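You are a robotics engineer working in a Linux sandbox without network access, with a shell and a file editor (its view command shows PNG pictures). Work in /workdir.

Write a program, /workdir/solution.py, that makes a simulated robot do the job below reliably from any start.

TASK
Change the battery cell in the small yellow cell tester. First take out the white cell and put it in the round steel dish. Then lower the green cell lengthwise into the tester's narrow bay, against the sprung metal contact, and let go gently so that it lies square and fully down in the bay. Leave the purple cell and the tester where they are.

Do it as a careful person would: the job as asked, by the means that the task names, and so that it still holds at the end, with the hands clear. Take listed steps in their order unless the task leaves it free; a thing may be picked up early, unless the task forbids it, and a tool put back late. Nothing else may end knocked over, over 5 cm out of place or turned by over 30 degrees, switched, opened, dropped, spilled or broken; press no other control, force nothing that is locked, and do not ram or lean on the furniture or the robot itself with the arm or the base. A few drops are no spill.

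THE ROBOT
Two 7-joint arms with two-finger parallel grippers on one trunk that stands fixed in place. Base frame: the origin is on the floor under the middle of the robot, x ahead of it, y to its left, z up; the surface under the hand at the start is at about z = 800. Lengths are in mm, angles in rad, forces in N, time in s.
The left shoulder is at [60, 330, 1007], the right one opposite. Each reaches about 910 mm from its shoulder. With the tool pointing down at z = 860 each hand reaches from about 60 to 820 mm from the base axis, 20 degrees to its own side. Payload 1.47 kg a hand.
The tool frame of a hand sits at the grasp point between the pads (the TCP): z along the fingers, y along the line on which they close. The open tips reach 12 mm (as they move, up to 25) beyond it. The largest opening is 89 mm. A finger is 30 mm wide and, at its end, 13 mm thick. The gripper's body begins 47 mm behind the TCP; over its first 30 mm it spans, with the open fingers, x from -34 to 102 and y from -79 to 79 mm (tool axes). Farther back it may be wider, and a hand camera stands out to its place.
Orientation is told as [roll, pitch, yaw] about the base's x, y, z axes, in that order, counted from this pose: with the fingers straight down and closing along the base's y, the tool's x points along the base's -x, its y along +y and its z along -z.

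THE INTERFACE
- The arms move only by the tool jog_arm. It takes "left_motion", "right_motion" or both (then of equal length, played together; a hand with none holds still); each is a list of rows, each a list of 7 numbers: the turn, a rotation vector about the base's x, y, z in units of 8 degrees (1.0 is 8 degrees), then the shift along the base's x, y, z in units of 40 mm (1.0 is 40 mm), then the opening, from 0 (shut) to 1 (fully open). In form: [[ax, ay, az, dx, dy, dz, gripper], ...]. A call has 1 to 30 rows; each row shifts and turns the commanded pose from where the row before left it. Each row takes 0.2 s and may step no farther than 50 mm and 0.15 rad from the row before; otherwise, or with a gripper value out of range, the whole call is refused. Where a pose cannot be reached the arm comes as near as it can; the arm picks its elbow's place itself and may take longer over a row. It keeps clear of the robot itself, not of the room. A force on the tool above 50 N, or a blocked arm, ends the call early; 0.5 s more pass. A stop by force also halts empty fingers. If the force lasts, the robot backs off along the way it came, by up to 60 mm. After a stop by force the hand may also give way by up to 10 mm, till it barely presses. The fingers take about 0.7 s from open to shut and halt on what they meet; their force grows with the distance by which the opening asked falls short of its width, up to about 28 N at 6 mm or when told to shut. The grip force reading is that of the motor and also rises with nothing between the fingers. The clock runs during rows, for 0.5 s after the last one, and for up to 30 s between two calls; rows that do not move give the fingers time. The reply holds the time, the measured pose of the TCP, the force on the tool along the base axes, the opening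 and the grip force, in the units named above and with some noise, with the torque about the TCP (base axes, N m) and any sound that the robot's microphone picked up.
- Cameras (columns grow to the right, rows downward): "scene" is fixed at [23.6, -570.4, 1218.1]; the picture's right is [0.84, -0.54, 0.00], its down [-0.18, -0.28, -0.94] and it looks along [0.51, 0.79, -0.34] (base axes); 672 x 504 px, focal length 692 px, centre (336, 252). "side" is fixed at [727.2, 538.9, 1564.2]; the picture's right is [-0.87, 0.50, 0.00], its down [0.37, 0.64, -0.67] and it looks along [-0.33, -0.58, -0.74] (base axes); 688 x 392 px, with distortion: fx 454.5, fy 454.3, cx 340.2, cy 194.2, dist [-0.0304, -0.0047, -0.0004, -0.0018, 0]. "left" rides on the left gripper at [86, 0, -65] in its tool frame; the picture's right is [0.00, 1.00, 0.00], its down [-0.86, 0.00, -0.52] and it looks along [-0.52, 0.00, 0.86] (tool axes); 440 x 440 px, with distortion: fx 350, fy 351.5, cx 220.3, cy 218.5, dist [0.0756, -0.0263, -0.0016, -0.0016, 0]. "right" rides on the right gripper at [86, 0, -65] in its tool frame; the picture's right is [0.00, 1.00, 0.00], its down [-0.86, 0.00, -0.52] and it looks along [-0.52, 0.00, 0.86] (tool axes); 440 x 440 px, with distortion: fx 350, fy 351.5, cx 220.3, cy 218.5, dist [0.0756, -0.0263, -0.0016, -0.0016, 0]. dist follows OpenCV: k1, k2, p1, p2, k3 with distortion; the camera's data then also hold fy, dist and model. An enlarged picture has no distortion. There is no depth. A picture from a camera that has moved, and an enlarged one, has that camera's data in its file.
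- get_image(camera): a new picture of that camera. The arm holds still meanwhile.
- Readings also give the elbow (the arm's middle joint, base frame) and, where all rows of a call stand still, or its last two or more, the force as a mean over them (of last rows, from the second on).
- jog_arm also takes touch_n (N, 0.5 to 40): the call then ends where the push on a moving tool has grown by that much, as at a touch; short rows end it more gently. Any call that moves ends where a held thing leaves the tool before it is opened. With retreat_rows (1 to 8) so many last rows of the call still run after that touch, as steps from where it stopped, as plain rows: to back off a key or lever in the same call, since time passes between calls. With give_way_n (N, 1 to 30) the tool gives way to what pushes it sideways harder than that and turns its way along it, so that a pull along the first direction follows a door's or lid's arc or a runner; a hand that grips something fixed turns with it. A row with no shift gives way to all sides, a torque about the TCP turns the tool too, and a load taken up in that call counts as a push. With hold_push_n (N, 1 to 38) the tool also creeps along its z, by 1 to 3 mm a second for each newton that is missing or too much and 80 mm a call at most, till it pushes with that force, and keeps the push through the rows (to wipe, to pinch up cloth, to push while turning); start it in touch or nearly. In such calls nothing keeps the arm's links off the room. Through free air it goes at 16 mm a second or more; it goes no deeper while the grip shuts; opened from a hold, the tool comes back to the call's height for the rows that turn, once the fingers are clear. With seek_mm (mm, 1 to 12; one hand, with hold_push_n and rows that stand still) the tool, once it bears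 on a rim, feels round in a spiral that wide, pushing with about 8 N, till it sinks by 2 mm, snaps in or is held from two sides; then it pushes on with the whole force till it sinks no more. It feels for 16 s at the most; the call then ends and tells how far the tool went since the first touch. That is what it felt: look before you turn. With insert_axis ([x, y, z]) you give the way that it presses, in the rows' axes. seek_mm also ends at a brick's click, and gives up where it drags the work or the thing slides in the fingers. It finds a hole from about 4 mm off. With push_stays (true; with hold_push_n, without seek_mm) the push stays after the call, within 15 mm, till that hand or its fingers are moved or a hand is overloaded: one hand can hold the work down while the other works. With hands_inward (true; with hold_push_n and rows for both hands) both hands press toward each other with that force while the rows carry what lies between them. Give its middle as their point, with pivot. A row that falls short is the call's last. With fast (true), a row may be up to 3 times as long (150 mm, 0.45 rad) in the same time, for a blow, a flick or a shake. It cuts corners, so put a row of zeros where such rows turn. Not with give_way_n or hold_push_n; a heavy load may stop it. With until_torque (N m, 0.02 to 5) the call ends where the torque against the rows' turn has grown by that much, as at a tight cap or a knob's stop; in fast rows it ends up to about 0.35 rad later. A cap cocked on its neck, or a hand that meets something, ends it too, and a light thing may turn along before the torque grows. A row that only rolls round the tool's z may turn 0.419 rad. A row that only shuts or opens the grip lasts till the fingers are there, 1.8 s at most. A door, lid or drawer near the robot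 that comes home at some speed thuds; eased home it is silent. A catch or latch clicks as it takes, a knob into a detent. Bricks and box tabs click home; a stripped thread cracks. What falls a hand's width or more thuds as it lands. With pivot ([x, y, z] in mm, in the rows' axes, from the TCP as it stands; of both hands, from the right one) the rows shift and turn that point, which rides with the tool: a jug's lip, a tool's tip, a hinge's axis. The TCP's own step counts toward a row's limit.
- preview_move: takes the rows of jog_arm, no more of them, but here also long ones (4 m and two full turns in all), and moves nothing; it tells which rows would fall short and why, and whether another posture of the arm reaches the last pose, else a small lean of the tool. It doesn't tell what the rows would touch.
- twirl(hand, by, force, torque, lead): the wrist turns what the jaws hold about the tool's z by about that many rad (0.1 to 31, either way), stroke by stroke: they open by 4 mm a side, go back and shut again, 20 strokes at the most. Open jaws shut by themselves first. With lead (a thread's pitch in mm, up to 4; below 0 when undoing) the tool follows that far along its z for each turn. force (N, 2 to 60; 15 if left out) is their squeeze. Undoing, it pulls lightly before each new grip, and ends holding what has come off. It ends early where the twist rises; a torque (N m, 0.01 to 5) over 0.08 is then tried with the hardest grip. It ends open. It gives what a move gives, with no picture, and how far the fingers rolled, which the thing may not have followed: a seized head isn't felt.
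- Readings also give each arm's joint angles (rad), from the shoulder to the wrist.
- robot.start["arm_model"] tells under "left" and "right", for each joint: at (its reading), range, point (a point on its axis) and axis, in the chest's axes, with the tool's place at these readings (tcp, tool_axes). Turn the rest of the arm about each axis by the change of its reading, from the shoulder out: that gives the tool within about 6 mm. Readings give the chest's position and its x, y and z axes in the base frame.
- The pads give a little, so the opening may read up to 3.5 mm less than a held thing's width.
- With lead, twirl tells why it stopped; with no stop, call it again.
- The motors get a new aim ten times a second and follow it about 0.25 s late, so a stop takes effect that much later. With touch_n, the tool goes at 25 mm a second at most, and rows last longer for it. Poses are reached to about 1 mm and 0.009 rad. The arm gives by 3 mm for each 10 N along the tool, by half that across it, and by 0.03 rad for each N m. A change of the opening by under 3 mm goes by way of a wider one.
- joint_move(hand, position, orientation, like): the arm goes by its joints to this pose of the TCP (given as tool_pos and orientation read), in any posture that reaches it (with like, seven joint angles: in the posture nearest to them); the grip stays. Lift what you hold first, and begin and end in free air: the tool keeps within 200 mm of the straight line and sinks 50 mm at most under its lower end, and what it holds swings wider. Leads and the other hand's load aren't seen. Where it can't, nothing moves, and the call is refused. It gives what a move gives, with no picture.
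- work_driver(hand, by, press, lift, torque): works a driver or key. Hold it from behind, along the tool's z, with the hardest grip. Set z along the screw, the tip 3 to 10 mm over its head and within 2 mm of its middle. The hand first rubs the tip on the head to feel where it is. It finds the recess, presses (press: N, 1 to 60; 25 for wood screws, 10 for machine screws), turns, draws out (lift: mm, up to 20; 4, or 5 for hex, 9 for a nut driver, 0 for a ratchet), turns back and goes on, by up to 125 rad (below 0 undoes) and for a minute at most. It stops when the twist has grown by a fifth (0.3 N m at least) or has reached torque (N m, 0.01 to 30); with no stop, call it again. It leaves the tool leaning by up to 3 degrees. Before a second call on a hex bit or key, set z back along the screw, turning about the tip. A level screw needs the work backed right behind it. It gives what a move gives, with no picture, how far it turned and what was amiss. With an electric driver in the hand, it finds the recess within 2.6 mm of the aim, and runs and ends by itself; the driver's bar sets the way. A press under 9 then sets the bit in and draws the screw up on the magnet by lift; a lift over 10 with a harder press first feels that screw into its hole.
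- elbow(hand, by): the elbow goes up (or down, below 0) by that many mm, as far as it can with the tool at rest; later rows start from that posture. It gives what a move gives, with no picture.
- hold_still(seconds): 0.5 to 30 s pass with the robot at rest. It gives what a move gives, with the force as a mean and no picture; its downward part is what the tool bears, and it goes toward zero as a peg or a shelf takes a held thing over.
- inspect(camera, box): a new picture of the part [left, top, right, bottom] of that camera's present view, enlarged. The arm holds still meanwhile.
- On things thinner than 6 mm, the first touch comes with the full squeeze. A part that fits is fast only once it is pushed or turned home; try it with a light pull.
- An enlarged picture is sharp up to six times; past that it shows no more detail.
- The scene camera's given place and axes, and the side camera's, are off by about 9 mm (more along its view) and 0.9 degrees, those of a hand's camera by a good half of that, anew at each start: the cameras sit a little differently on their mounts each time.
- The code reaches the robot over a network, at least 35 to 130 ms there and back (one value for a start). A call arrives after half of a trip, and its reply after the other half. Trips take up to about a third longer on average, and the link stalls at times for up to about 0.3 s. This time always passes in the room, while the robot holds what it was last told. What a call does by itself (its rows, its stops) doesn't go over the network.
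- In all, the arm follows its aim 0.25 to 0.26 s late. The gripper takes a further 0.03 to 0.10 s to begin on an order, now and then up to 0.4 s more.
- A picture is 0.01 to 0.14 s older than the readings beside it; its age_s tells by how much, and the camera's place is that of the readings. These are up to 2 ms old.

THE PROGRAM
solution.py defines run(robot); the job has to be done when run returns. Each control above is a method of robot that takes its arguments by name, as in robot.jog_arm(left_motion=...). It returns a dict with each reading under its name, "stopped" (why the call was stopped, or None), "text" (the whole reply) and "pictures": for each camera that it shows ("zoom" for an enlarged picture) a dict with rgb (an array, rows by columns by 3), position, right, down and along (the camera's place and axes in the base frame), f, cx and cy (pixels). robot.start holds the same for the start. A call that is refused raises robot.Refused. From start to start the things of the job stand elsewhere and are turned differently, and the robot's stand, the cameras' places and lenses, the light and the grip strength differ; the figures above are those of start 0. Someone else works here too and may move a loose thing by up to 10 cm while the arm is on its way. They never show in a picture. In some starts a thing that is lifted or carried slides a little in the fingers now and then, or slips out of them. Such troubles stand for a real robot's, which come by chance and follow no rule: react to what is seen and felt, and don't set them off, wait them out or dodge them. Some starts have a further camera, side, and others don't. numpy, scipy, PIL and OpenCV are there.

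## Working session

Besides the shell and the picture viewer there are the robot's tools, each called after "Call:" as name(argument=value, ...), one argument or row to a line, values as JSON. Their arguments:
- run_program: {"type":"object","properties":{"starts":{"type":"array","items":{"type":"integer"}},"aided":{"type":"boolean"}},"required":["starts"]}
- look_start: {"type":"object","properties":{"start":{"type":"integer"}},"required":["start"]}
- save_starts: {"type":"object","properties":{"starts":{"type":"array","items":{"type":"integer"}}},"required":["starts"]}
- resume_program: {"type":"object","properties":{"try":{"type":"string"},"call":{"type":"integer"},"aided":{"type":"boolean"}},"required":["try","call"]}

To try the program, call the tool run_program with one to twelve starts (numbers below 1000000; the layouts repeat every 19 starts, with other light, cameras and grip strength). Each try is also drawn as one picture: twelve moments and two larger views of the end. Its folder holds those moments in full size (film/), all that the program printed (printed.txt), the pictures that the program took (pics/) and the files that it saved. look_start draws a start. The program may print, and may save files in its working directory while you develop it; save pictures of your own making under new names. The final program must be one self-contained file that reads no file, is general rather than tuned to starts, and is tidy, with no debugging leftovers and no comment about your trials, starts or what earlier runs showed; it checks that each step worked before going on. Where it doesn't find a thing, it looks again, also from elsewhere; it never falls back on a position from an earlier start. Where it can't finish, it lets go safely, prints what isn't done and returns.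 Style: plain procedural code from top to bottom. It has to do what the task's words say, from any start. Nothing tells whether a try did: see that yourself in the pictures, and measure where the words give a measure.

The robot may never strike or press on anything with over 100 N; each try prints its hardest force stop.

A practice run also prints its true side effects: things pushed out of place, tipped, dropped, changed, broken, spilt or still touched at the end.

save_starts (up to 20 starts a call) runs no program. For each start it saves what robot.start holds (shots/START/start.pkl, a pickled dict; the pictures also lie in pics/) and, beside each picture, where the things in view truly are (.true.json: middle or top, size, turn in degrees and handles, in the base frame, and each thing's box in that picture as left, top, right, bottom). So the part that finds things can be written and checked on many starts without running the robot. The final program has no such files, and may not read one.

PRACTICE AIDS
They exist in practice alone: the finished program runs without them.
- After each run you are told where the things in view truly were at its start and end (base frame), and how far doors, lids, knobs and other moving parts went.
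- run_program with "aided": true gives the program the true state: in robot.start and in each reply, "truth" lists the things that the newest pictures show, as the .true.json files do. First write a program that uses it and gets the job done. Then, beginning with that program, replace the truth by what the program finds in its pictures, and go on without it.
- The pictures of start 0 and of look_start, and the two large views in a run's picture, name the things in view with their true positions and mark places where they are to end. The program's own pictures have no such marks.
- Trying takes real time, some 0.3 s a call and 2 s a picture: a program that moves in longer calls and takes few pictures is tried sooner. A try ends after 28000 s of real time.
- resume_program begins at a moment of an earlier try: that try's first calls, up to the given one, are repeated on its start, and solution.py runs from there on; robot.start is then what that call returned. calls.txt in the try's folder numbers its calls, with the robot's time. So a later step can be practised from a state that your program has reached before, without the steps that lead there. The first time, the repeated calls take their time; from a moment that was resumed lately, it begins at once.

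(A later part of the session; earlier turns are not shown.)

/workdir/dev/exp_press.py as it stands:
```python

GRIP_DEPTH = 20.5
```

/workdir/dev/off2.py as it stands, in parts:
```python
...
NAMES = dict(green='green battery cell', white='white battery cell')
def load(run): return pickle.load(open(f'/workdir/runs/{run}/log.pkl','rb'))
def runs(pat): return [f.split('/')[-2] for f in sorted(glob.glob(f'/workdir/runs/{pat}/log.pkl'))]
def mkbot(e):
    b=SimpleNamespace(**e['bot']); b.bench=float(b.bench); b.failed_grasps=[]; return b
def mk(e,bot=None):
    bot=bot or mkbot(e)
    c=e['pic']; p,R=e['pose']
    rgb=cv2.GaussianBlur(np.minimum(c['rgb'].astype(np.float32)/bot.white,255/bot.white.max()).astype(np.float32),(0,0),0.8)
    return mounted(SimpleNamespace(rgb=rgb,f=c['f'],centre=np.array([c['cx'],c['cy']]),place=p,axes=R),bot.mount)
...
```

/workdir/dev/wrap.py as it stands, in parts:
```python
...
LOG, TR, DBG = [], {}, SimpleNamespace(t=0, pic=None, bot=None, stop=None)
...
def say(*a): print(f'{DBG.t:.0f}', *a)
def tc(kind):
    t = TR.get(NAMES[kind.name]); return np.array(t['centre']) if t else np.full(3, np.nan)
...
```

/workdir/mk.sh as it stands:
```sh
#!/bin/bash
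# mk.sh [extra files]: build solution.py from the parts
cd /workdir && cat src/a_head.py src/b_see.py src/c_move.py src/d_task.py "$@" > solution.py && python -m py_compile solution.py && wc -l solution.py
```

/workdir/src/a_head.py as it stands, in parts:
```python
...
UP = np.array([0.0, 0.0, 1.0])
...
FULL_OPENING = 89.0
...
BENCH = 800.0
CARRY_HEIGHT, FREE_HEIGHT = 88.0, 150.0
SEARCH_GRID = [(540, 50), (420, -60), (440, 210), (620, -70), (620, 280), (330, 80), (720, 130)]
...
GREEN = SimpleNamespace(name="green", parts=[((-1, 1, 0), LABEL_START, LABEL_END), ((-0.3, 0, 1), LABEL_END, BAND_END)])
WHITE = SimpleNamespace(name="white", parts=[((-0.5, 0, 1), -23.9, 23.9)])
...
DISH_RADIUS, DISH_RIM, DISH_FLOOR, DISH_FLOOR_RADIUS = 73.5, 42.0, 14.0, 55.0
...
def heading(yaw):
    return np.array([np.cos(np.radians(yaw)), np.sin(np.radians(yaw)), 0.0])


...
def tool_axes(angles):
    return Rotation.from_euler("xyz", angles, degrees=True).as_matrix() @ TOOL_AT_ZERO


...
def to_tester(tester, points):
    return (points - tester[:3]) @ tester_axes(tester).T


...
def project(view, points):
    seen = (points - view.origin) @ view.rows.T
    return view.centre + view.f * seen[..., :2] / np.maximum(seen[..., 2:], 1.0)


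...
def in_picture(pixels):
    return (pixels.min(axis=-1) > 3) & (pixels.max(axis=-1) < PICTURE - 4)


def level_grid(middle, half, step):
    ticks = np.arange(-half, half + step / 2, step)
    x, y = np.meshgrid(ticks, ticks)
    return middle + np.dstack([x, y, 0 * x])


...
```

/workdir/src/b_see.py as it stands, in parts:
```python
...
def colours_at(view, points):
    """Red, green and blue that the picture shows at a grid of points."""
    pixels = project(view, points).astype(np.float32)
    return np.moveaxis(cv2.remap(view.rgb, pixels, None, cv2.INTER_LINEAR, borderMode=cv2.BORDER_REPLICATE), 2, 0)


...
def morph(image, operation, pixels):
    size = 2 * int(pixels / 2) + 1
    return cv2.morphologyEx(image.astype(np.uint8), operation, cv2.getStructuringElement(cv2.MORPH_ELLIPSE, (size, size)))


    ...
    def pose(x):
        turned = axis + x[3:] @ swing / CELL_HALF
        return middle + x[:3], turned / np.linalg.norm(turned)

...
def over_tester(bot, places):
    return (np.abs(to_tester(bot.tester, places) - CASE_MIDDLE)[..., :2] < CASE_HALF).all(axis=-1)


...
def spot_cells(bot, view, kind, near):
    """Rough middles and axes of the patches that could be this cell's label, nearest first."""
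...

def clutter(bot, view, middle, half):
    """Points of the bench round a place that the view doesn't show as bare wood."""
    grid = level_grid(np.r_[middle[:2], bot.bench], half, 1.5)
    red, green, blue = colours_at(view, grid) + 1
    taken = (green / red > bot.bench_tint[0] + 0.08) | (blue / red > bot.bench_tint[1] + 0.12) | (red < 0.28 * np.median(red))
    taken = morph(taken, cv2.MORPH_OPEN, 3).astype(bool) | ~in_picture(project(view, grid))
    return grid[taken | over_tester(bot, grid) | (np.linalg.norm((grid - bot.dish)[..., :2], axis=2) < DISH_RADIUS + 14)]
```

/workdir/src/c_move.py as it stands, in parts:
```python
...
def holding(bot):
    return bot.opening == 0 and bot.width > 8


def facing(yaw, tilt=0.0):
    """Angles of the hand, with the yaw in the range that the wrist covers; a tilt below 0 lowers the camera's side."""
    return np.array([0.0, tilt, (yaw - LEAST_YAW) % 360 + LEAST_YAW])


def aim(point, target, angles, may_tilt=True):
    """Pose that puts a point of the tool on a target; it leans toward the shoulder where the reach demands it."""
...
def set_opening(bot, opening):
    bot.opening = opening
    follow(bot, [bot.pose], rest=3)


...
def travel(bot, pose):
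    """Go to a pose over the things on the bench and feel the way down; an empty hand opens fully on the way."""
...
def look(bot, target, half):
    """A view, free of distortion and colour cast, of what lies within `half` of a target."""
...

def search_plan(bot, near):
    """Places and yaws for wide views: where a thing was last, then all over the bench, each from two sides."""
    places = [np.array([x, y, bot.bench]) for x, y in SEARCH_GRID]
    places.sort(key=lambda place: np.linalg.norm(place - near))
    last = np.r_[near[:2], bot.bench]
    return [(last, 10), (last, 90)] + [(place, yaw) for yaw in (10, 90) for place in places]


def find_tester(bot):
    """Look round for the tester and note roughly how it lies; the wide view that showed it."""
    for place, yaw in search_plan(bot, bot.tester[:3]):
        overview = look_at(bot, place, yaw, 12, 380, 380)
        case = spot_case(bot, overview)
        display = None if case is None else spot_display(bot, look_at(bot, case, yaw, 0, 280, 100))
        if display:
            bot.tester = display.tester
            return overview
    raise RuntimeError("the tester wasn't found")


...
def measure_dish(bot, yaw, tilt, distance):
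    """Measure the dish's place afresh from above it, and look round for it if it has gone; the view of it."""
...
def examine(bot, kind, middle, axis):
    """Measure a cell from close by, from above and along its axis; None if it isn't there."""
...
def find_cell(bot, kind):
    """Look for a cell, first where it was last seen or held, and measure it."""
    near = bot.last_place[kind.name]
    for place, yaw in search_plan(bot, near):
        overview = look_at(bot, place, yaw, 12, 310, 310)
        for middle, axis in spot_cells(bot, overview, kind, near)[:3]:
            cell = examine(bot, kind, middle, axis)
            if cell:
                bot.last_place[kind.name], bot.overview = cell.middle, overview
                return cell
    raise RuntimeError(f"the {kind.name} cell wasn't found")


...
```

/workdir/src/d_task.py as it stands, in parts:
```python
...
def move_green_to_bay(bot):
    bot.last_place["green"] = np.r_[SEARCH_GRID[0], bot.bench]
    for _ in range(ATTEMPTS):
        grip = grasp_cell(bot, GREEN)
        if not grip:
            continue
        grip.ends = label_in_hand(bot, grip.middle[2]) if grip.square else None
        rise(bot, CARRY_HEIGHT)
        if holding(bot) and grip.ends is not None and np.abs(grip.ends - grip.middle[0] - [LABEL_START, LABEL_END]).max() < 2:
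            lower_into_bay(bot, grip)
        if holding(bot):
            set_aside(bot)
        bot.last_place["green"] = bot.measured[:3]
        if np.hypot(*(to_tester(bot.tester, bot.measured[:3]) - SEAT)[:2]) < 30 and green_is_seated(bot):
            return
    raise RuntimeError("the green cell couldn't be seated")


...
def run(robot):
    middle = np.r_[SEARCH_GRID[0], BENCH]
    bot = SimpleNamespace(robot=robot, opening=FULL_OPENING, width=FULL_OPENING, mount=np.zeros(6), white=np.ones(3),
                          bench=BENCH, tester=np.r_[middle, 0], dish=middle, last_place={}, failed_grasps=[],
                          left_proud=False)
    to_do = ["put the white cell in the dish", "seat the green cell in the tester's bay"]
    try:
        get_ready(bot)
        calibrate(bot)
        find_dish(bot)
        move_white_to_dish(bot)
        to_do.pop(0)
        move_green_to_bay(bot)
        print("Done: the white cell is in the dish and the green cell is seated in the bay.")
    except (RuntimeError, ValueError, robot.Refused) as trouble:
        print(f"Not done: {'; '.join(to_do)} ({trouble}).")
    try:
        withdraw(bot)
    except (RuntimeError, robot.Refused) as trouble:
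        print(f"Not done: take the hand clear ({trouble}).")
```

View /workdir/pics/t.png

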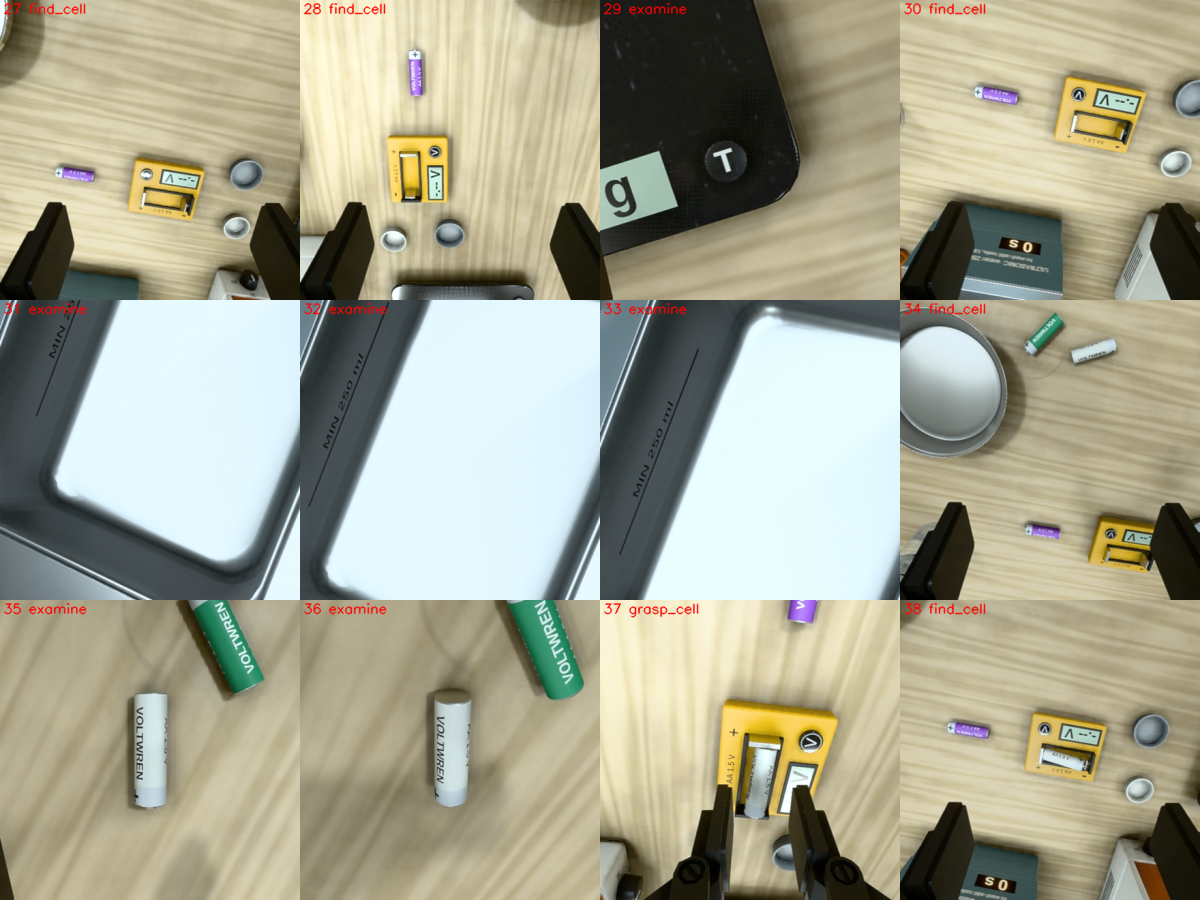

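```bash
cd /workdir && cat > dev/t9.py <<'EOF'
exec(open('/workdir/dev/off2.py').read())
def bare(bot, view, grid):
    red, green, blue = colours_at(view, grid) + 1
    return (green / red < bot.bench_tint[0] + 0.08) & (blue / red < bot.bench_tint[1] + 0.12) & (green / red > bot.bench_tint[0] - 0.1) & in_picture(project(view, grid)) & (red>0.3*np.median(view.rgb[...,0]))
rows=[]
for r in runs('01[3-8]*'):
    for i,e in enumerate(load(r)):
        if e['tag'] not in ('find_cell','find_dish','find_tester') or 'bench_tint' not in e['bot']: continue
        bot=mkbot(e); v=mk(e,bot)
        for kind in (WHITE,GREEN):
            t=e['truth'].get(NAMES[kind.name])
            for m,a in spot_cells(bot,v,kind,np.zeros(3)):
                true=t is not None and np.linalg.norm((m-t['centre'])[:2])<12
                g=level_grid(np.r_[m[:2],bot.bench],45,3)
                f=bare(bot,v,g).mean()
                rows.append((true,f,bool(over_tester(bot,m)),r,i,kind.name,m[:2].round(),to_tester(bot.tester,m)[:2].round()))
T=sorted([x for x in rows if x[0] and not x[2]],key=lambda x:x[1]); F=sorted([x for x in rows if not x[0]],key=lambda x:-x[1])
print(len(T),len(F))
for x in T[:8]: print(*x)
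print()
for x in F: print(x[0],round(x[1],2),*x[2:])
EOF
python dev/t9.py | cut -c1-120 | head -70
```

```text
109 66
True 0.6285119667013528 False 018_start28 37 green [543. -33.] [-126. -128.]
True 0.6753381893860562 False 018_start21 36 white [658. 222.] [-62.  27.]
True 0.6982310093652445 False 015_start6 10 green [630. 183.] [-89. -11.]
True 0.7138397502601457 False 018_start28 42 green [543. -33.] [-126. -127.]
True 0.7200832466181062 False 016_start24 34 green [552. 129.] [-117.  -15.]
True 0.7356919875130072 False 018_start22 34 green [408.   9.] [-261. -136.]
True 0.7388137356919875 False 018_start28 33 green [542. -32.] [-127. -127.]
True 0.740894901144641 False 018_start28 47 green [543. -33.] [-126. -128.]

False 0.87 False 018_start21 40 white [748. 328.] [ 29. 133.]
False 0.87 False 017_start21 25 white [747. 329.] [ 28. 134.]
False 0.87 False 018_start21 12 white [747. 329.] [ 28. 134.]
False 0.87 False 017_start21 35 white [747. 327.] [ 28. 133.]
False 0.87 False 018_start21 30 white [748. 328.] [ 29. 134.]
False 0.87 False 016_start21 12 white [748. 328.] [ 29. 133.]
False 0.87 False 017_start21 30 white [747. 328.] [ 28. 133.]
False 0.86 False 017_start21 12 white [748. 329.] [ 29. 134.]
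False 0.86 False 017_start28 23 white [698. 227.] [ 29. 133.]
False 0.86 False 018_start28 29 white [699. 229.] [ 30. 135.]
False 0.86 False 017_start22 30 white [698. 278.] [ 29. 134.]
False 0.82 False 017_start28 34 white [618. 218.] [-51. 124.]
False 0.79 False 017_start28 28 white [615. 219.] [-54. 124.]
False 0.78 False 018_start28 19 white [618. 213.] [-51. 119.]
False 0.77 False 017_start28 31 white [617. 214.] [-52. 120.]
False 0.75 False 018_start21 30 white [647. 168.] [-72. -27.]
False 0.75 True 015_start16 12 white [686. 126.] [-33.  32.]
False 0.61 False 016_start29 10 white [747. 279.] [ 28. 134.]
False 0.61 False 018_start28 16 white [615. 212.] [-54. 117.]
False 0.59 True 018_start21 36 white [685. 226.] [-34.  32.]
False 0.57 False 016_start24 11 white [698. 278.] [ 28. 133.]
False 0.55 False 015_start16 17 white [749. 230.] [ 30. 136.]
False 0.53 False 016_start24 13 white [778. -95.] [ 109. -240.]
False 0.53 False 016_start24 13 white [ 732. -114.] [  62. -259.]
False 0.49 False 016_start21 10 white [424. 133.] [-295.  -61.]
False 0.48 False 016_start24 14 white [375.   3.] [-294. -142.]
False 0.48 False 018_start22 11 white [423. -27.] [-246. -172.]
False 0.47 False 017_start22 11 white [425. -28.] [-244. -173.]
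False 0.45 False 016_start22 11 white [427. -28.] [-242. -172.]
False 0.45 False 016_start24 14 white [ 425. -195.] [-244. -340.]
False 0.45 False 018_start21 30 green [878. 187.] [159.  -8.]
False 0.44 False 018_start28 11 white [461.  28.] [-208.  -66.]
False 0.44 False 018_start22 28 white [514. 374.] [-156.  230.]
False 0.43 False 016_start24 14 white [ 561. -198.] [-108. -342.]
False 0.42 False 016_start28 11 white [362. -48.] [-308. -142.]
False 0.4 False 017_start28 33 white [ 760. -129.] [  91. -224.]
False 0.4 False 015_start16 12 green [881.  59.] [162. -35.]
False 0.31 False 015_start6 17 white [806. -71.] [  87. -265.]
False 0.27 False 016_start24 15 white [ 302. -110.] [-367. -254.]
False 0.27 False 018_start21 30 white [668. 425.] [-51. 230.]
False 0.26 False 017_start28 27 white [697. 394.] [ 28. 300.]
False 0.19 False 018_start28 10 white [ 421. -149.] [-247. -244.]
False 0.19 False 017_start28 10 white [ 420. -149.] [-249. -243.]
False 0.16 False 016_start28 10 white [ 422. -150.] [-247. -244.]
False 0.07 False 016_start27 11 white [353.  50.] [-316.  -95.]
False 0.06 False 017_start22 39 white [912.  91.] [243. -53.]
False 0.06 False 018_start22 30 white [908. 114.] [239. -30.]
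False 0.06 False 018_start28 61 white [914.  36.] [245. -58.]
False 0.06 False 017_start22 12 white [911. 102.] [242. -42.]
False 0.06 False 017_start21 12 white [973. 120.] [254. -75.]
False 0.06 False 017_start21 30 white [972. 165.] [253. -29.]
False 0.05 False 017_start21 35 white [967. 165.] [248. -29.]
False 0.05 False 017_start22 61 white [915.  94.] [245. -51.]
False 0.05 False 017_start28 25 white [911.  41.] [241. -53.]
False 0.05 False 016_start28 12 white [919.  23.] [249. -71.]
False 0.05 False 018_start22 30 white [909.  74.] [240. -70.]
False 0.05 False 016_start27 12 white [916.  60.] [247. -84.]
False 0.05 False 017_start21 25 white [966. 120.] [247. -74.]
False 0.04 False 017_start21 35 white [966. 121.] [247. -73.]
False 0.04 False 017_start28 25 white [928.  41.] [258. -53.]
```

```bash
cd /workdir && python - <<'EOF'
p='src/b_see.py'; s=open(p).read()
i=s.index('def clutter(')
s=s[:i]+'''def survey(bot, view, middle, half):
    """A grid on the bench round a place, where the view shows bare wood, and where the tester and the dish stand."""
    grid = level_grid(np.r_[middle[:2], bot.bench], half, 1.5)
    red, green, blue = colours_at(view, grid) + 1
    tinted = (green / red > bot.bench_tint[0] + 0.08) | (blue / red > bot.bench_tint[1] + 0.12)
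    bare = (morph(tinted | (red < 0.28 * np.median(red)), cv2.MORPH_OPEN, 3) == 0) & in_picture(project(view, grid))
    return grid, bare, over_tester(bot, grid) | (np.linalg.norm((grid - bot.dish)[..., :2], axis=2) < DISH_RADIUS + 14)


def clutter(bot, view, middle, half):
    """Points of the bench round a place that aren't free."""
    grid, bare, known = survey(bot, view, middle, half)
    return grid[known | ~bare]


def lies_in_the_open(bot, view, place):
    """Whether little but bench, tester and dish is round a place, so that it is no part of another appliance."""
    _, bare, known = survey(bot, view, place, 45)
    return np.mean(bare | known) > 0.62
'''
open(p,'w').write(s)
p='src/c_move.py'; s=open(p).read()
s=s.replace('''        for middle, axis in spot_cells(bot, overview, kind, near)[:3]:
            cell = examine(bot, kind, middle, axis)
''','''        guesses = [guess for guess in spot_cells(bot, overview, kind, near) if lies_in_the_open(bot, overview, guess[0])]
        for middle, axis in guesses[:3]:
            cell = examine(bot, kind, middle, axis)
''')
open(p,'w').write(s)
EOF
cat > dev/t9.py <<'EOF'
exec(open('/workdir/dev/off2.py').read())
rows=[]
for r in runs('01[3-8]*'):
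    for i,e in enumerate(load(r)):
        if e['tag'] not in ('find_cell',) or 'bench_tint' not in e['bot']: continue
        bot=mkbot(e); v=mk(e,bot)
        for kind in (WHITE,GREEN):
            t=e['truth'].get(NAMES[kind.name])
            for m,a in spot_cells(bot,v,kind,np.zeros(3)):
                true=t is not None and np.linalg.norm((m-t['centre'])[:2])<12
                _,b,k=survey(bot,v,m,45)
                f=(b|k).mean()
                rows.append((true,f,bool(over_tester(bot,m)),r,i,kind.name,m[:2].round(),to_tester(bot.tester,m)[:2].round()))
T=sorted([x for x in rows if x[0]],key=lambda x:x[1]); F=sorted([x for x in rows if not x[0]],key=lambda x:-x[1])
print(len(T),len(F))
for x in T[:6]: print(x[0],round(x[1],2),*x[2:])
print()
for x in F: print(x[0],round(x[1],2),*x[2:])
EOF
python dev/t9.py | cut -c1-120 | head -70
```

```text
112 41
True 0.74 False 016_start24 34 green [552. 129.] [-117.  -15.]
True 0.75 False 018_start22 34 green [408.   9.] [-261. -136.]
True 0.77 False 016_start27 12 green [554.  79.] [-115.  -66.]
True 0.79 False 018_start22 47 green [408.   9.] [-260. -136.]
True 0.79 False 016_start24 16 green [552. 133.] [-117.  -11.]
True 0.79 False 018_start22 42 white [642.  70.] [-27. -74.]

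False 1.0 True 015_start16 12 white [686. 126.] [-33.  32.]
False 0.91 True 018_start21 36 white [685. 226.] [-34.  32.]
False 0.86 False 018_start21 12 white [747. 329.] [ 28. 134.]
False 0.86 False 018_start28 29 white [699. 229.] [ 30. 135.]
False 0.86 False 017_start21 12 white [748. 329.] [ 29. 134.]
False 0.86 False 018_start21 30 white [748. 328.] [ 29. 134.]
False 0.86 False 018_start21 40 white [748. 328.] [ 29. 133.]
False 0.86 False 016_start21 12 white [748. 328.] [ 29. 133.]
False 0.86 False 017_start22 30 white [698. 278.] [ 29. 134.]
False 0.86 False 017_start28 23 white [698. 227.] [ 29. 133.]
False 0.82 False 017_start28 34 white [618. 218.] [-51. 124.]
False 0.81 False 018_start21 30 white [647. 168.] [-72. -27.]
False 0.8 False 017_start28 28 white [615. 219.] [-54. 124.]
False 0.8 False 018_start21 30 white [668. 425.] [-51. 230.]
False 0.78 False 018_start28 19 white [618. 213.] [-51. 119.]
False 0.78 False 017_start28 31 white [617. 214.] [-52. 120.]
False 0.63 False 018_start28 16 white [615. 212.] [-54. 117.]
False 0.56 False 018_start22 28 white [514. 374.] [-156.  230.]
False 0.56 False 015_start16 17 white [749. 230.] [ 30. 136.]
False 0.55 False 018_start21 30 green [878. 187.] [159.  -8.]
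False 0.45 False 015_start16 12 green [881.  59.] [162. -35.]
False 0.41 False 017_start28 35 white [590. 400.] [-79. 306.]
False 0.4 False 017_start28 33 white [ 760. -129.] [  91. -224.]
False 0.36 False 018_start28 61 white [914.  36.] [245. -58.]
False 0.36 False 016_start27 12 white [916.  60.] [247. -84.]
False 0.34 False 017_start22 61 white [915.  94.] [245. -51.]
False 0.34 False 018_start21 40 white [974. 108.] [255. -86.]
False 0.33 False 015_start6 12 white [971. 105.] [252. -88.]
False 0.32 False 015_start6 17 white [806. -71.] [  87. -265.]
False 0.3 False 016_start28 12 white [919.  23.] [249. -71.]
False 0.3 False 017_start22 39 white [912.  91.] [243. -53.]
False 0.28 False 017_start28 25 white [911.  41.] [241. -53.]
False 0.27 False 017_start28 25 white [928.  41.] [258. -53.]
False 0.27 False 017_start21 12 white [973. 120.] [254. -75.]
False 0.26 False 018_start22 30 white [920.  58.] [252. -86.]
False 0.26 False 017_start28 27 white [697. 394.] [ 28. 300.]
False 0.25 False 017_start22 12 white [911. 102.] [242. -42.]
False 0.16 False 018_start22 30 white [908. 114.] [239. -30.]
False 0.14 False 018_start22 30 white [909.  74.] [240. -70.]
False 0.13 False 016_start29 12 white [990. 105.] [270. -40.]
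False 0.12 False 015_start16 12 white [995.  52.] [276. -42.]
```

```bash
cd /workdir && python - <<'EOF'
p='src/b_see.py'; s=open(p).read()
s=s.replace('''    bare = (morph(tinted | (red < 0.28 * np.median(red)), cv2.MORPH_OPEN, 3) == 0) & in_picture(project(view, grid))
''','''    dark = red < 0.28 * np.median(view.rgb[..., 0])
    bare = (morph(tinted | dark, cv2.MORPH_OPEN, 3) == 0) & in_picture(project(view, grid))
''').replace("> 0.62\n","> 0.6\n")
open(p,'w').write(s)
EOF
python dev/t9.py | cut -c1-120 | awk 'NR<=5 || (NR>=22 && NR<=34)'; ./mk.sh dev/wrap.py dev/exp_press.py && python dev/mock.py; grep -n "GRIP_DEPTH" src/*.py | cut -c1-150
```

```text
112 41
True 0.73 False 016_start24 34 green [552. 129.] [-117.  -15.]
True 0.75 False 018_start22 34 green [408.   9.] [-261. -136.]
True 0.77 False 016_start27 12 green [554.  79.] [-115.  -66.]
True 0.79 False 018_start22 47 green [408.   9.] [-260. -136.]
False 0.78 False 018_start28 19 white [618. 213.] [-51. 119.]
False 0.77 False 017_start28 31 white [617. 214.] [-52. 120.]
False 0.62 False 018_start28 16 white [615. 212.] [-54. 117.]
False 0.56 False 015_start16 17 white [749. 230.] [ 30. 136.]
False 0.47 False 018_start21 30 green [878. 187.] [159.  -8.]
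False 0.44 False 018_start22 28 white [514. 374.] [-156.  230.]
False 0.41 False 015_start16 12 green [881.  59.] [162. -35.]
False 0.4 False 017_start28 33 white [ 760. -129.] [  91. -224.]
False 0.38 False 018_start21 30 white [668. 425.] [-51. 230.]
False 0.31 False 015_start6 17 white [806. -71.] [  87. -265.]
False 0.25 False 017_start28 27 white [697. 394.] [ 28. 300.]
False 0.09 False 017_start21 12 white [973. 120.] [254. -75.]
False 0.09 False 018_start28 61 white [914.  36.] [245. -58.]
963 solution.py
Not done: put the white cell in the dish; seat the green cell in the tester's bay (the tester wasn't found).
40 end 16
src/a_head.py:31:GRIP_DEPTH, LEAST_DEPTH = 23.0, 22.3
src/d_task.py:22:        depth = GRIP_DEPTH - (3 if turn % 180 else 0)
src/d_task.py:52:    pose = aim([0, 0, GRIP_DEPTH + CELL_RADIUS], place, bot.pose[3:] * UP)
src/d_task.py:114:    if middle is None or np.abs(middle - [0, 0, GRIP_DEPTH]).max() > 3.5:
```

Call:
run_program(
  starts=[0,20],
  aided=true,
)

```text
start 0: the program ran to its end; ended at 209 s after 113 calls; force stops 0; side effects: none; picture: runs/019_start0/film.png
truly, at the start (base frame, mm): white battery cell middle [689.0, 171.0, 823.0], turned -90.0 degrees; dish top [360.0, -51.0, 814.0], turned 128.0 degrees; green battery cell middle [570.0, 121.0, 807.0], turned -24.0 degrees; tester bay top [669.0, 171.0, 816.0], turned -90.0 degrees; kitchen scale tare button middle [514.0, 385.0, 819.0], slid to -0.0 (shut 0.0, open 2.0); steel parts dish middle [360.0, -51.0, 821.0], turned 128.0 degrees; grey resin ball cup middle [620.0, 270.0, 806.0], turned -90.0 degrees; kitchen scale middle [600.0, 440.0, 809.0], turned -90.0 degrees; sprung contact middle [669.0, 195.0, 824.0], slid to -0.0 (shut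 0.0, open 5.0); cell tester key middle [638.0, 142.0, 818.0], slid to -0.0 (shut 0.0, open 2.0); cell tester middle [660.0, 170.0, 814.0], turned -90.0 degrees; white resin ball cup middle [700.0, 280.0, 806.0], turned -90.0 degrees; lab beaker middle [710.0, -95.0, 847.0], turned -90.0 degrees; purple battery cell middle [659.0, 50.0, 807.0], turned -90.0 degrees; curing time dial middle [772.0, 315.0, 826.0], turned to 0.0 degrees (shut 0.0, open 180.0)
truly, at the end (base frame, mm): white battery cell middle [359.0, -50.0, 821.0], turned -90.0 degrees; dish top [360.0, -51.0, 814.0], turned 128.0 degrees; green battery cell middle [670.0, 170.0, 823.0], turned -90.0 degrees; tester bay top [671.0, 171.0, 816.0], turned -90.0 degrees; steel parts dish middle [360.0, -51.0, 821.0], turned 128.0 degrees; cell tester key middle [639.0, 142.0, 818.0], slid to -0.0 (shut 0.0, open 2.0); purple battery cell middle [659.0, 50.0, 807.0], turned -90.0 degrees; cell tester middle [662.0, 170.0, 814.0], turned -90.0 degrees; sprung contact middle [671.0, 198.0, 824.0], slid to 2.4 (shut 0.0, open 5.0); lab beaker middle [710.0, -95.0, 847.0], turned -90.0 degrees; grey resin ball cup middle [620.0, 270.0, 806.0], turned -90.0 degrees; ultrasonic bath start key middle [818.0, 40.0, 867.0], slid to -0.0 (shut 0.0, open 2.0); white resin ball cup middle [700.0, 280.0, 806.0], turned -90.0 degrees; kitchen scale tare button middle [514.0, 385.0, 819.0], slid to -0.0 (shut 0.0, open 2.0)
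truly, parts that move: kitchen scale tare button slides from 0 (shut) to 2 (open) mm: -0 at the start, -0 to -0 on the way, -0 at the end; sprung contact slides from 0 (shut) to 5 (open) mm: -0 at the start, -0 to 2.5 on the way, 2.4 at the end; cell tester key slides from 0 (shut) to 2 (open) mm: -0 at the start, -0 to -0 on the way, -0 at the end; curing time dial turns from 0 (shut) to 180 (open) degrees: 0 at the start, 0 to 0 on the way, 0 at the end; ultrasonic bath start key slides from 0 (shut) to 2 (open) mm: -0 at the start, -0 to -0 on the way, -0 at the end; curing box start key slides from 0 (shut) to 2 (open) mm: -0 at the start, -0 to -0 on the way, -0 at the end; curing box lid turns from 0 (shut) to 100 (open) degrees: -0 at the start, -0 to -0 on the way, -0 at the end; ultrasonic bath lid turns from 0 (shut) to 105 (open) degrees: 105 at the start, 105 to 105 on the way, 105 at the end
58 cal [669.3, 144.3, 815.7, -0.1] 10
149 inhand [ 0.6  0.  20.4] true [ 0.4  0.4 19.5] ref [-0.3 -0.2]
172 seat [[-0.9, 0.3, 2.3], [-0.9, 0.3, 2.2]] [-0.9  0.5  2.2] [670.7 144.3 815.7  -0.6]
192 pressed
205 seat [[-0.3, 0.4, -0.5], [-0.3, 0.4, -0.3]] [-0.6  0.5  0.2] [670.3 144.3 815.7  -0.6]
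Done: the white cell is in the dish and the green cell is seated in the bay.
209 end 29

start 20: the program ran to its end; ended at 258 s after 134 calls; force stops 0; side effects: none; picture: runs/019_start20/film.png
truly, at the start (base frame, mm): white battery cell middle [739.0, 222.0, 823.0], turned -90.0 degrees; dish top [507.0, -52.0, 814.0], turned -111.0 degrees; green battery cell middle [627.0, 165.0, 807.0], turned 17.0 degrees; tester bay top [719.0, 222.0, 816.0], turned -90.0 degrees; steel parts dish middle [507.0, -52.0, 821.0], turned -111.0 degrees; kitchen scale tare button middle [564.0, 435.0, 819.0], slid to -0.0 (shut 0.0, open 2.0); grey resin ball cup middle [670.0, 320.0, 806.0], turned -90.0 degrees; cell tester key middle [688.0, 192.0, 818.0], slid to -0.0 (shut 0.0, open 2.0); sprung contact middle [719.0, 245.0, 824.0], slid to -0.0 (shut 0.0, open 5.0); cell tester middle [710.0, 220.0, 814.0], turned -90.0 degrees; lab beaker middle [760.0, -45.0, 847.0], turned -90.0 degrees
truly, at the end (base frame, mm): white battery cell middle [514.0, -25.0, 821.0], turned -90.0 degrees; dish top [507.0, -52.0, 814.0], turned -111.0 degrees; green battery cell middle [723.0, 220.0, 823.0], turned -90.0 degrees; tester bay top [722.0, 222.0, 816.0], turned -90.0 degrees; steel parts dish middle [507.0, -52.0, 821.0], turned -111.0 degrees; purple battery cell middle [709.0, 100.0, 807.0], turned -90.0 degrees; cell tester key middle [691.0, 192.0, 818.0], slid to -0.0 (shut 0.0, open 2.0); lab beaker middle [760.0, -45.0, 847.0], turned -90.0 degrees; cell tester middle [713.0, 220.0, 814.0], turned -90.0 degrees; sprung contact middle [722.0, 248.0, 824.0], slid to 2.4 (shut 0.0, open 5.0); grey resin ball cup middle [670.0, 320.0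, 806.0], turned -90.0 degrees; ultrasonic bath start key middle [868.0, 90.0, 867.0], slid to -0.0 (shut 0.0, open 2.0)
truly, parts that move: kitchen scale tare button slides from 0 (shut) to 2 (open) mm: -0 at the start, -0 to -0 on the way, -0 at the end; cell tester key slides from 0 (shut) to 2 (open) mm: -0 at the start, -0 to -0 on the way, -0 at the end; sprung contact slides from 0 (shut) to 5 (open) mm: -0 at the start, -0 to 2.5 on the way, 2.4 at the end; ultrasonic bath start key slides from 0 (shut) to 2 (open) mm: -0 at the start, -0 to -0 on the way, -0 at the end; curing time dial turns from 0 (shut) to 180 (open) degrees: 0 at the start, 0 to 0 on the way, 0 at the end; curing box start key slides from 0 (shut) to 2 (open) mm: -0 at the start, -0 to -0 on the way, -0 at the end; curing box lid turns from 0 (shut) to 100 (open) degrees: -0 at the start, -0 to -0 on the way, -0 at the end; ultrasonic bath lid turns from 0 (shut) to 105 (open) degrees: 105 at the start, 105 to 105 on the way, 105 at the end
58 cal [719.1, 194.3, 816.0, -0.1] 10
99 stop move_white_to_dish/travel/glide short [16.4 16.8  2.1] w 0.0 SLIP
132 grip None 29.9
164 stop move_green_to_bay/rise/glide short [-1.8 -0.5  0.7] w 0.0 SLIP
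197 inhand [-0.2  0.  20.4] true [ 0.3 -0.1 19.8] ref [-0.1  0.2]
220 seat [[-0.5, 0.4, 1.6], [-0.6, 0.4, 1.9]] [-0.6  0.3  2. ] [722.4 194.5 816.   -0.4]
240 pressed
253 seat [[0.3, 0.6, -0.5], [0.3, 0.6, -0.1]] [ 0.5  0.5 -0. ] [722.4 194.3 816.   -0.2]
Done: the white cell is in the dish and the green cell is seated in the bay.
258 end 35
```

```bash
cd /workdir && cat > dev/exp_redo.py <<'EOF'

_gis = green_is_seated
def green_is_seated(bot):
    r = _gis(bot); bot.n = getattr(bot, 'n', 0) + 1
    return r and bot.n > 2
_pih = place_in_hand
def place_in_hand(bot, grip):
    if getattr(bot, 'n', 0) >= 2: raise RuntimeError('test of giving up')
    return _pih(bot, grip)
_rise = rise
def rise(bot, c):
    low = bot.pose[2] < bot.bench + 60 and holding(bot)
    _rise(bot, c)
    if low:
        look(bot, bot.measured[:3] - 60 * UP, 400); t = TR['cell tester']; say('lifted; tester', t['centre'], t['yaw'], t['tilt'], DBG.force, 'cell', (tc(GREEN) - bot.measured[:3]) @ tool_axes(bot.measured[3:]))
EOF
./mk.sh dev/wrap.py dev/exp_redo.py && python dev/mock.py
```

```text
976 solution.py
Not done: put the white cell in the dish; seat the green cell in the tester's bay (the tester wasn't found).
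40 end 16
```

Call:
run_program(
  starts=[6],
  aided=true,
)

```text
start 6: the program ran to its end; ended at 261 s after 145 calls; force stops 0; side effects: none; picture: runs/020_start6/film.png
truly, at the start (base frame, mm): white battery cell middle [739.0, 221.0, 823.0], turned -90.0 degrees; dish top [528.0, -62.0, 814.0], turned -26.0 degrees; green battery cell middle [629.0, 185.0, 807.0], turned -170.0 degrees; tester bay top [719.0, 221.0, 816.0], turned -90.0 degrees; steel parts dish middle [528.0, -62.0, 821.0], turned -26.0 degrees; kitchen scale tare button middle [564.0, 435.0, 819.0], slid to -0.0 (shut 0.0, open 2.0); lab beaker middle [760.0, -45.0, 847.0], turned -90.0 degrees; purple battery cell middle [709.0, 100.0, 807.0], turned -90.0 degrees; grey resin ball cup middle [670.0, 320.0, 806.0], turned -90.0 degrees; kitchen scale middle [650.0, 490.0, 809.0], turned -90.0 degrees; cell tester key middle [688.0, 192.0, 818.0], slid to -0.0 (shut 0.0, open 2.0); sprung contact middle [719.0, 245.0, 824.0], slid to -0.0 (shut 0.0, open 5.0); cell tester middle [710.0, 220.0, 814.0], turned -90.0 degrees
truly, at the end (base frame, mm): white battery cell middle [529.0, -64.0, 821.0], turned -90.0 degrees; dish top [528.0, -62.0, 814.0], turned -26.0 degrees; green battery cell middle [724.0, 227.0, 831.0], turned -88.0 degrees; tester bay top [723.0, 226.0, 816.0], turned -89.0 degrees; steel parts dish middle [528.0, -62.0, 821.0], turned -26.0 degrees; purple battery cell middle [709.0, 100.0, 807.0], turned -90.0 degrees; cell tester key middle [693.0, 196.0, 818.0], slid to -0.0 (shut 0.0, open 2.0); lab beaker middle [760.0, -45.0, 847.0], turned -90.0 degrees; cell tester middle [714.0, 224.0, 814.0], turned -89.0 degrees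; sprung contact middle [722.0, 250.0, 824.0], slid to -0.0 (shut 0.0, open 5.0); grey resin ball cup middle [670.0, 320.0, 806.0], turned -90.0 degrees; ultrasonic bath start key middle [868.0, 90.0, 867.0], slid to -0.0 (shut 0.0, open 2.0)
truly, parts that move: kitchen scale tare button slides from 0 (shut) to 2 (open) mm: -0 at the start, -0 to -0 on the way, -0 at the end; cell tester key slides from 0 (shut) to 2 (open) mm: -0 at the start, -0 to -0 on the way, -0 at the end; sprung contact slides from 0 (shut) to 5 (open) mm: -0 at the start, -0 to 2.5 on the way, -0 at the end; ultrasonic bath start key slides from 0 (shut) to 2 (open) mm: -0 at the start, -0 to -0 on the way, -0 at the end; curing time dial turns from 0 (shut) to 180 (open) degrees: 0 at the start, 0 to 0 on the way, 0 at the end; curing box start key slides from 0 (shut) to 2 (open) mm: -0 at the start, -0 to -0 on the way, -0 at the end; curing box lid turns from 0 (shut) to 100 (open) degrees: -0 at the start, -0 to -0 on the way, -0 at the end; ultrasonic bath lid turns from 0 (shut) to 105 (open) degrees: 105 at the start, 105 to 105 on the way, 105 at the end
64 cal [719.2, 194.2, 816.1, -0.0] 10
100 lifted; tester [710.0, 220.0, 814.0] -90.0 0 [0.2, -0.2, -0.4] cell [ 38.3 109.7  79.8]
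148 lifted; tester [710.0, 220.0, 814.0] -90.0 0 [-0.6, -0.8, -0.4] cell [-0.5  0.5 23.7]
155 inhand [ 0.2  0.  23.2] true [-0.6 -0.  23.3] ref [-0.4 -0.4]
178 seat [[-1.8, 0.3, 0.0], [-1.9, 0.3, 0.2]] [-2.2  0.2 -0.2] [720.1 195.6 816.1  -0.3]
207 stop rise/rise/glide short [-0.3  1.   0.4] w 0.0 SLIP
207 lifted; tester [711.0, 221.0, 814.0] -90.0 0 [0.5, 0.2, -1.0] cell [ 0.9 -2.  65.5]
219 seat [[0.4, 0.7, -0.8], [0.3, 0.7, -0.2]] [ 0.3  0.2 -0.2] [719.6 195.6 816.1  -0.3]
246 lifted; tester [714.0, 224.0, 814.0] -89.0 0 [0.9, -0.1, -0.3] cell [-0.7 -0.3 23.7]
Not done: seat the green cell in the tester's bay (test of giving up).
252 stop withdraw/lower short [ 0.4  0.3 28.9] w 14.0 
261 end 43
```

```bash
cd /workdir && python - <<'EOF'
p='src/c_move.py'; s=open(p).read()
s=s.replace('''def search_plan(bot, near):
    """Places and yaws for wide views: where a thing was last, then all over the bench, each from two sides."""
    places = [np.array([x, y, bot.bench]) for x, y in SEARCH_GRID]
    places.sort(key=lambda place: np.linalg.norm(place - near))
    last = np.r_[near[:2], bot.bench]
    return [(last, 10), (last, 90)] + [(place, yaw) for yaw in (10, 90) for place in places]
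''','''def search_plan(bot, last_seen):
    """Places and yaws for wide views: where a thing was last seen, then all over the bench, each from two sides."""
    places = [np.array([x, y, bot.bench]) for x, y in SEARCH_GRID]
    first = places.pop(0) if last_seen is None else np.r_[last_seen[:2], bot.bench]
    places.sort(key=lambda place: np.linalg.norm(place - first))
    return [(first, 10), (first, 90)] + [(place, yaw) for yaw in (10, 90) for place in places]
''')
s=s.replace("search_plan(bot, bot.tester[:3])","search_plan(bot, bot.tester)")
s=s.replace('''    near = bot.last_place[kind.name]
    for place, yaw in search_plan(bot, near):
''','''    for place, yaw in search_plan(bot, bot.last_place.get(kind.name)):
''').replace("guesses = [guess for guess in spot_cells(bot, overview, kind, near) if lies_in_the_open(bot, overview, guess[0])]\n        for middle, axis in guesses[:3]:\n            cell = examine(bot, kind, middle, axis)\n",
"for middle, axis in spot_cells(bot, overview, kind, place)[:5]:\n            cell = lies_in_the_open(bot, overview, middle) and examine(bot, kind, middle, axis)\n")
open(p,'w').write(s)
p='src/d_task.py'; s=open(p).read()
s=s.replace('''    bot.last_place["green"] = np.r_[SEARCH_GRID[0], bot.bench]
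''','')
s=s.replace('''    middle = np.r_[SEARCH_GRID[0], BENCH]
    bot = SimpleNamespace(robot=robot, opening=FULL_OPENING, width=FULL_OPENING, mount=np.zeros(6), white=np.ones(3),
                          bench=BENCH, tester=np.r_[middle, 0], dish=middle, last_place={}, failed_grasps=[],
                          left_proud=False)
''','''    bot = SimpleNamespace(robot=robot, opening=FULL_OPENING, width=FULL_OPENING, mount=np.zeros(6), white=np.ones(3),
                          bench=BENCH, tester=None, dish=None, last_place={}, failed_grasps=[], left_proud=False)
''')
open(p,'w').write(s)
EOF
cat > dev/exp_dish.py <<'EOF'

def set_down(bot, place):
    g = np.random.default_rng(int(bot.robot.start['left_tool_pos'][0] * 10))
    a = g.uniform(0, 360); p = bot.dish + g.uniform(42, 60) * heading(a)
    travel(bot, aim([0, 0, 23], np.r_[p[:2], bot.bench + CARRY_HEIGHT - 23], facing((a + 90 + g.uniform(-25, 25)) % 180)))
    set_opening(bot, 30); bot.robot.hold_still(seconds=1)
def move_green_to_bay(bot):
    say('white at', tc(WHITE) - bot.dish, TR[NAMES['white']]['tilt'])
    for yaw in (10, 170): measure_dish(bot, yaw, 20, 200)
EOF
./mk.sh dev/wrap.py dev/exp_dish.py && python dev/mock.py
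```

```text
965 solution.py
Not done: put the white cell in the dish; seat the green cell in the tester's bay (the tester wasn't found).
38 end 14
```

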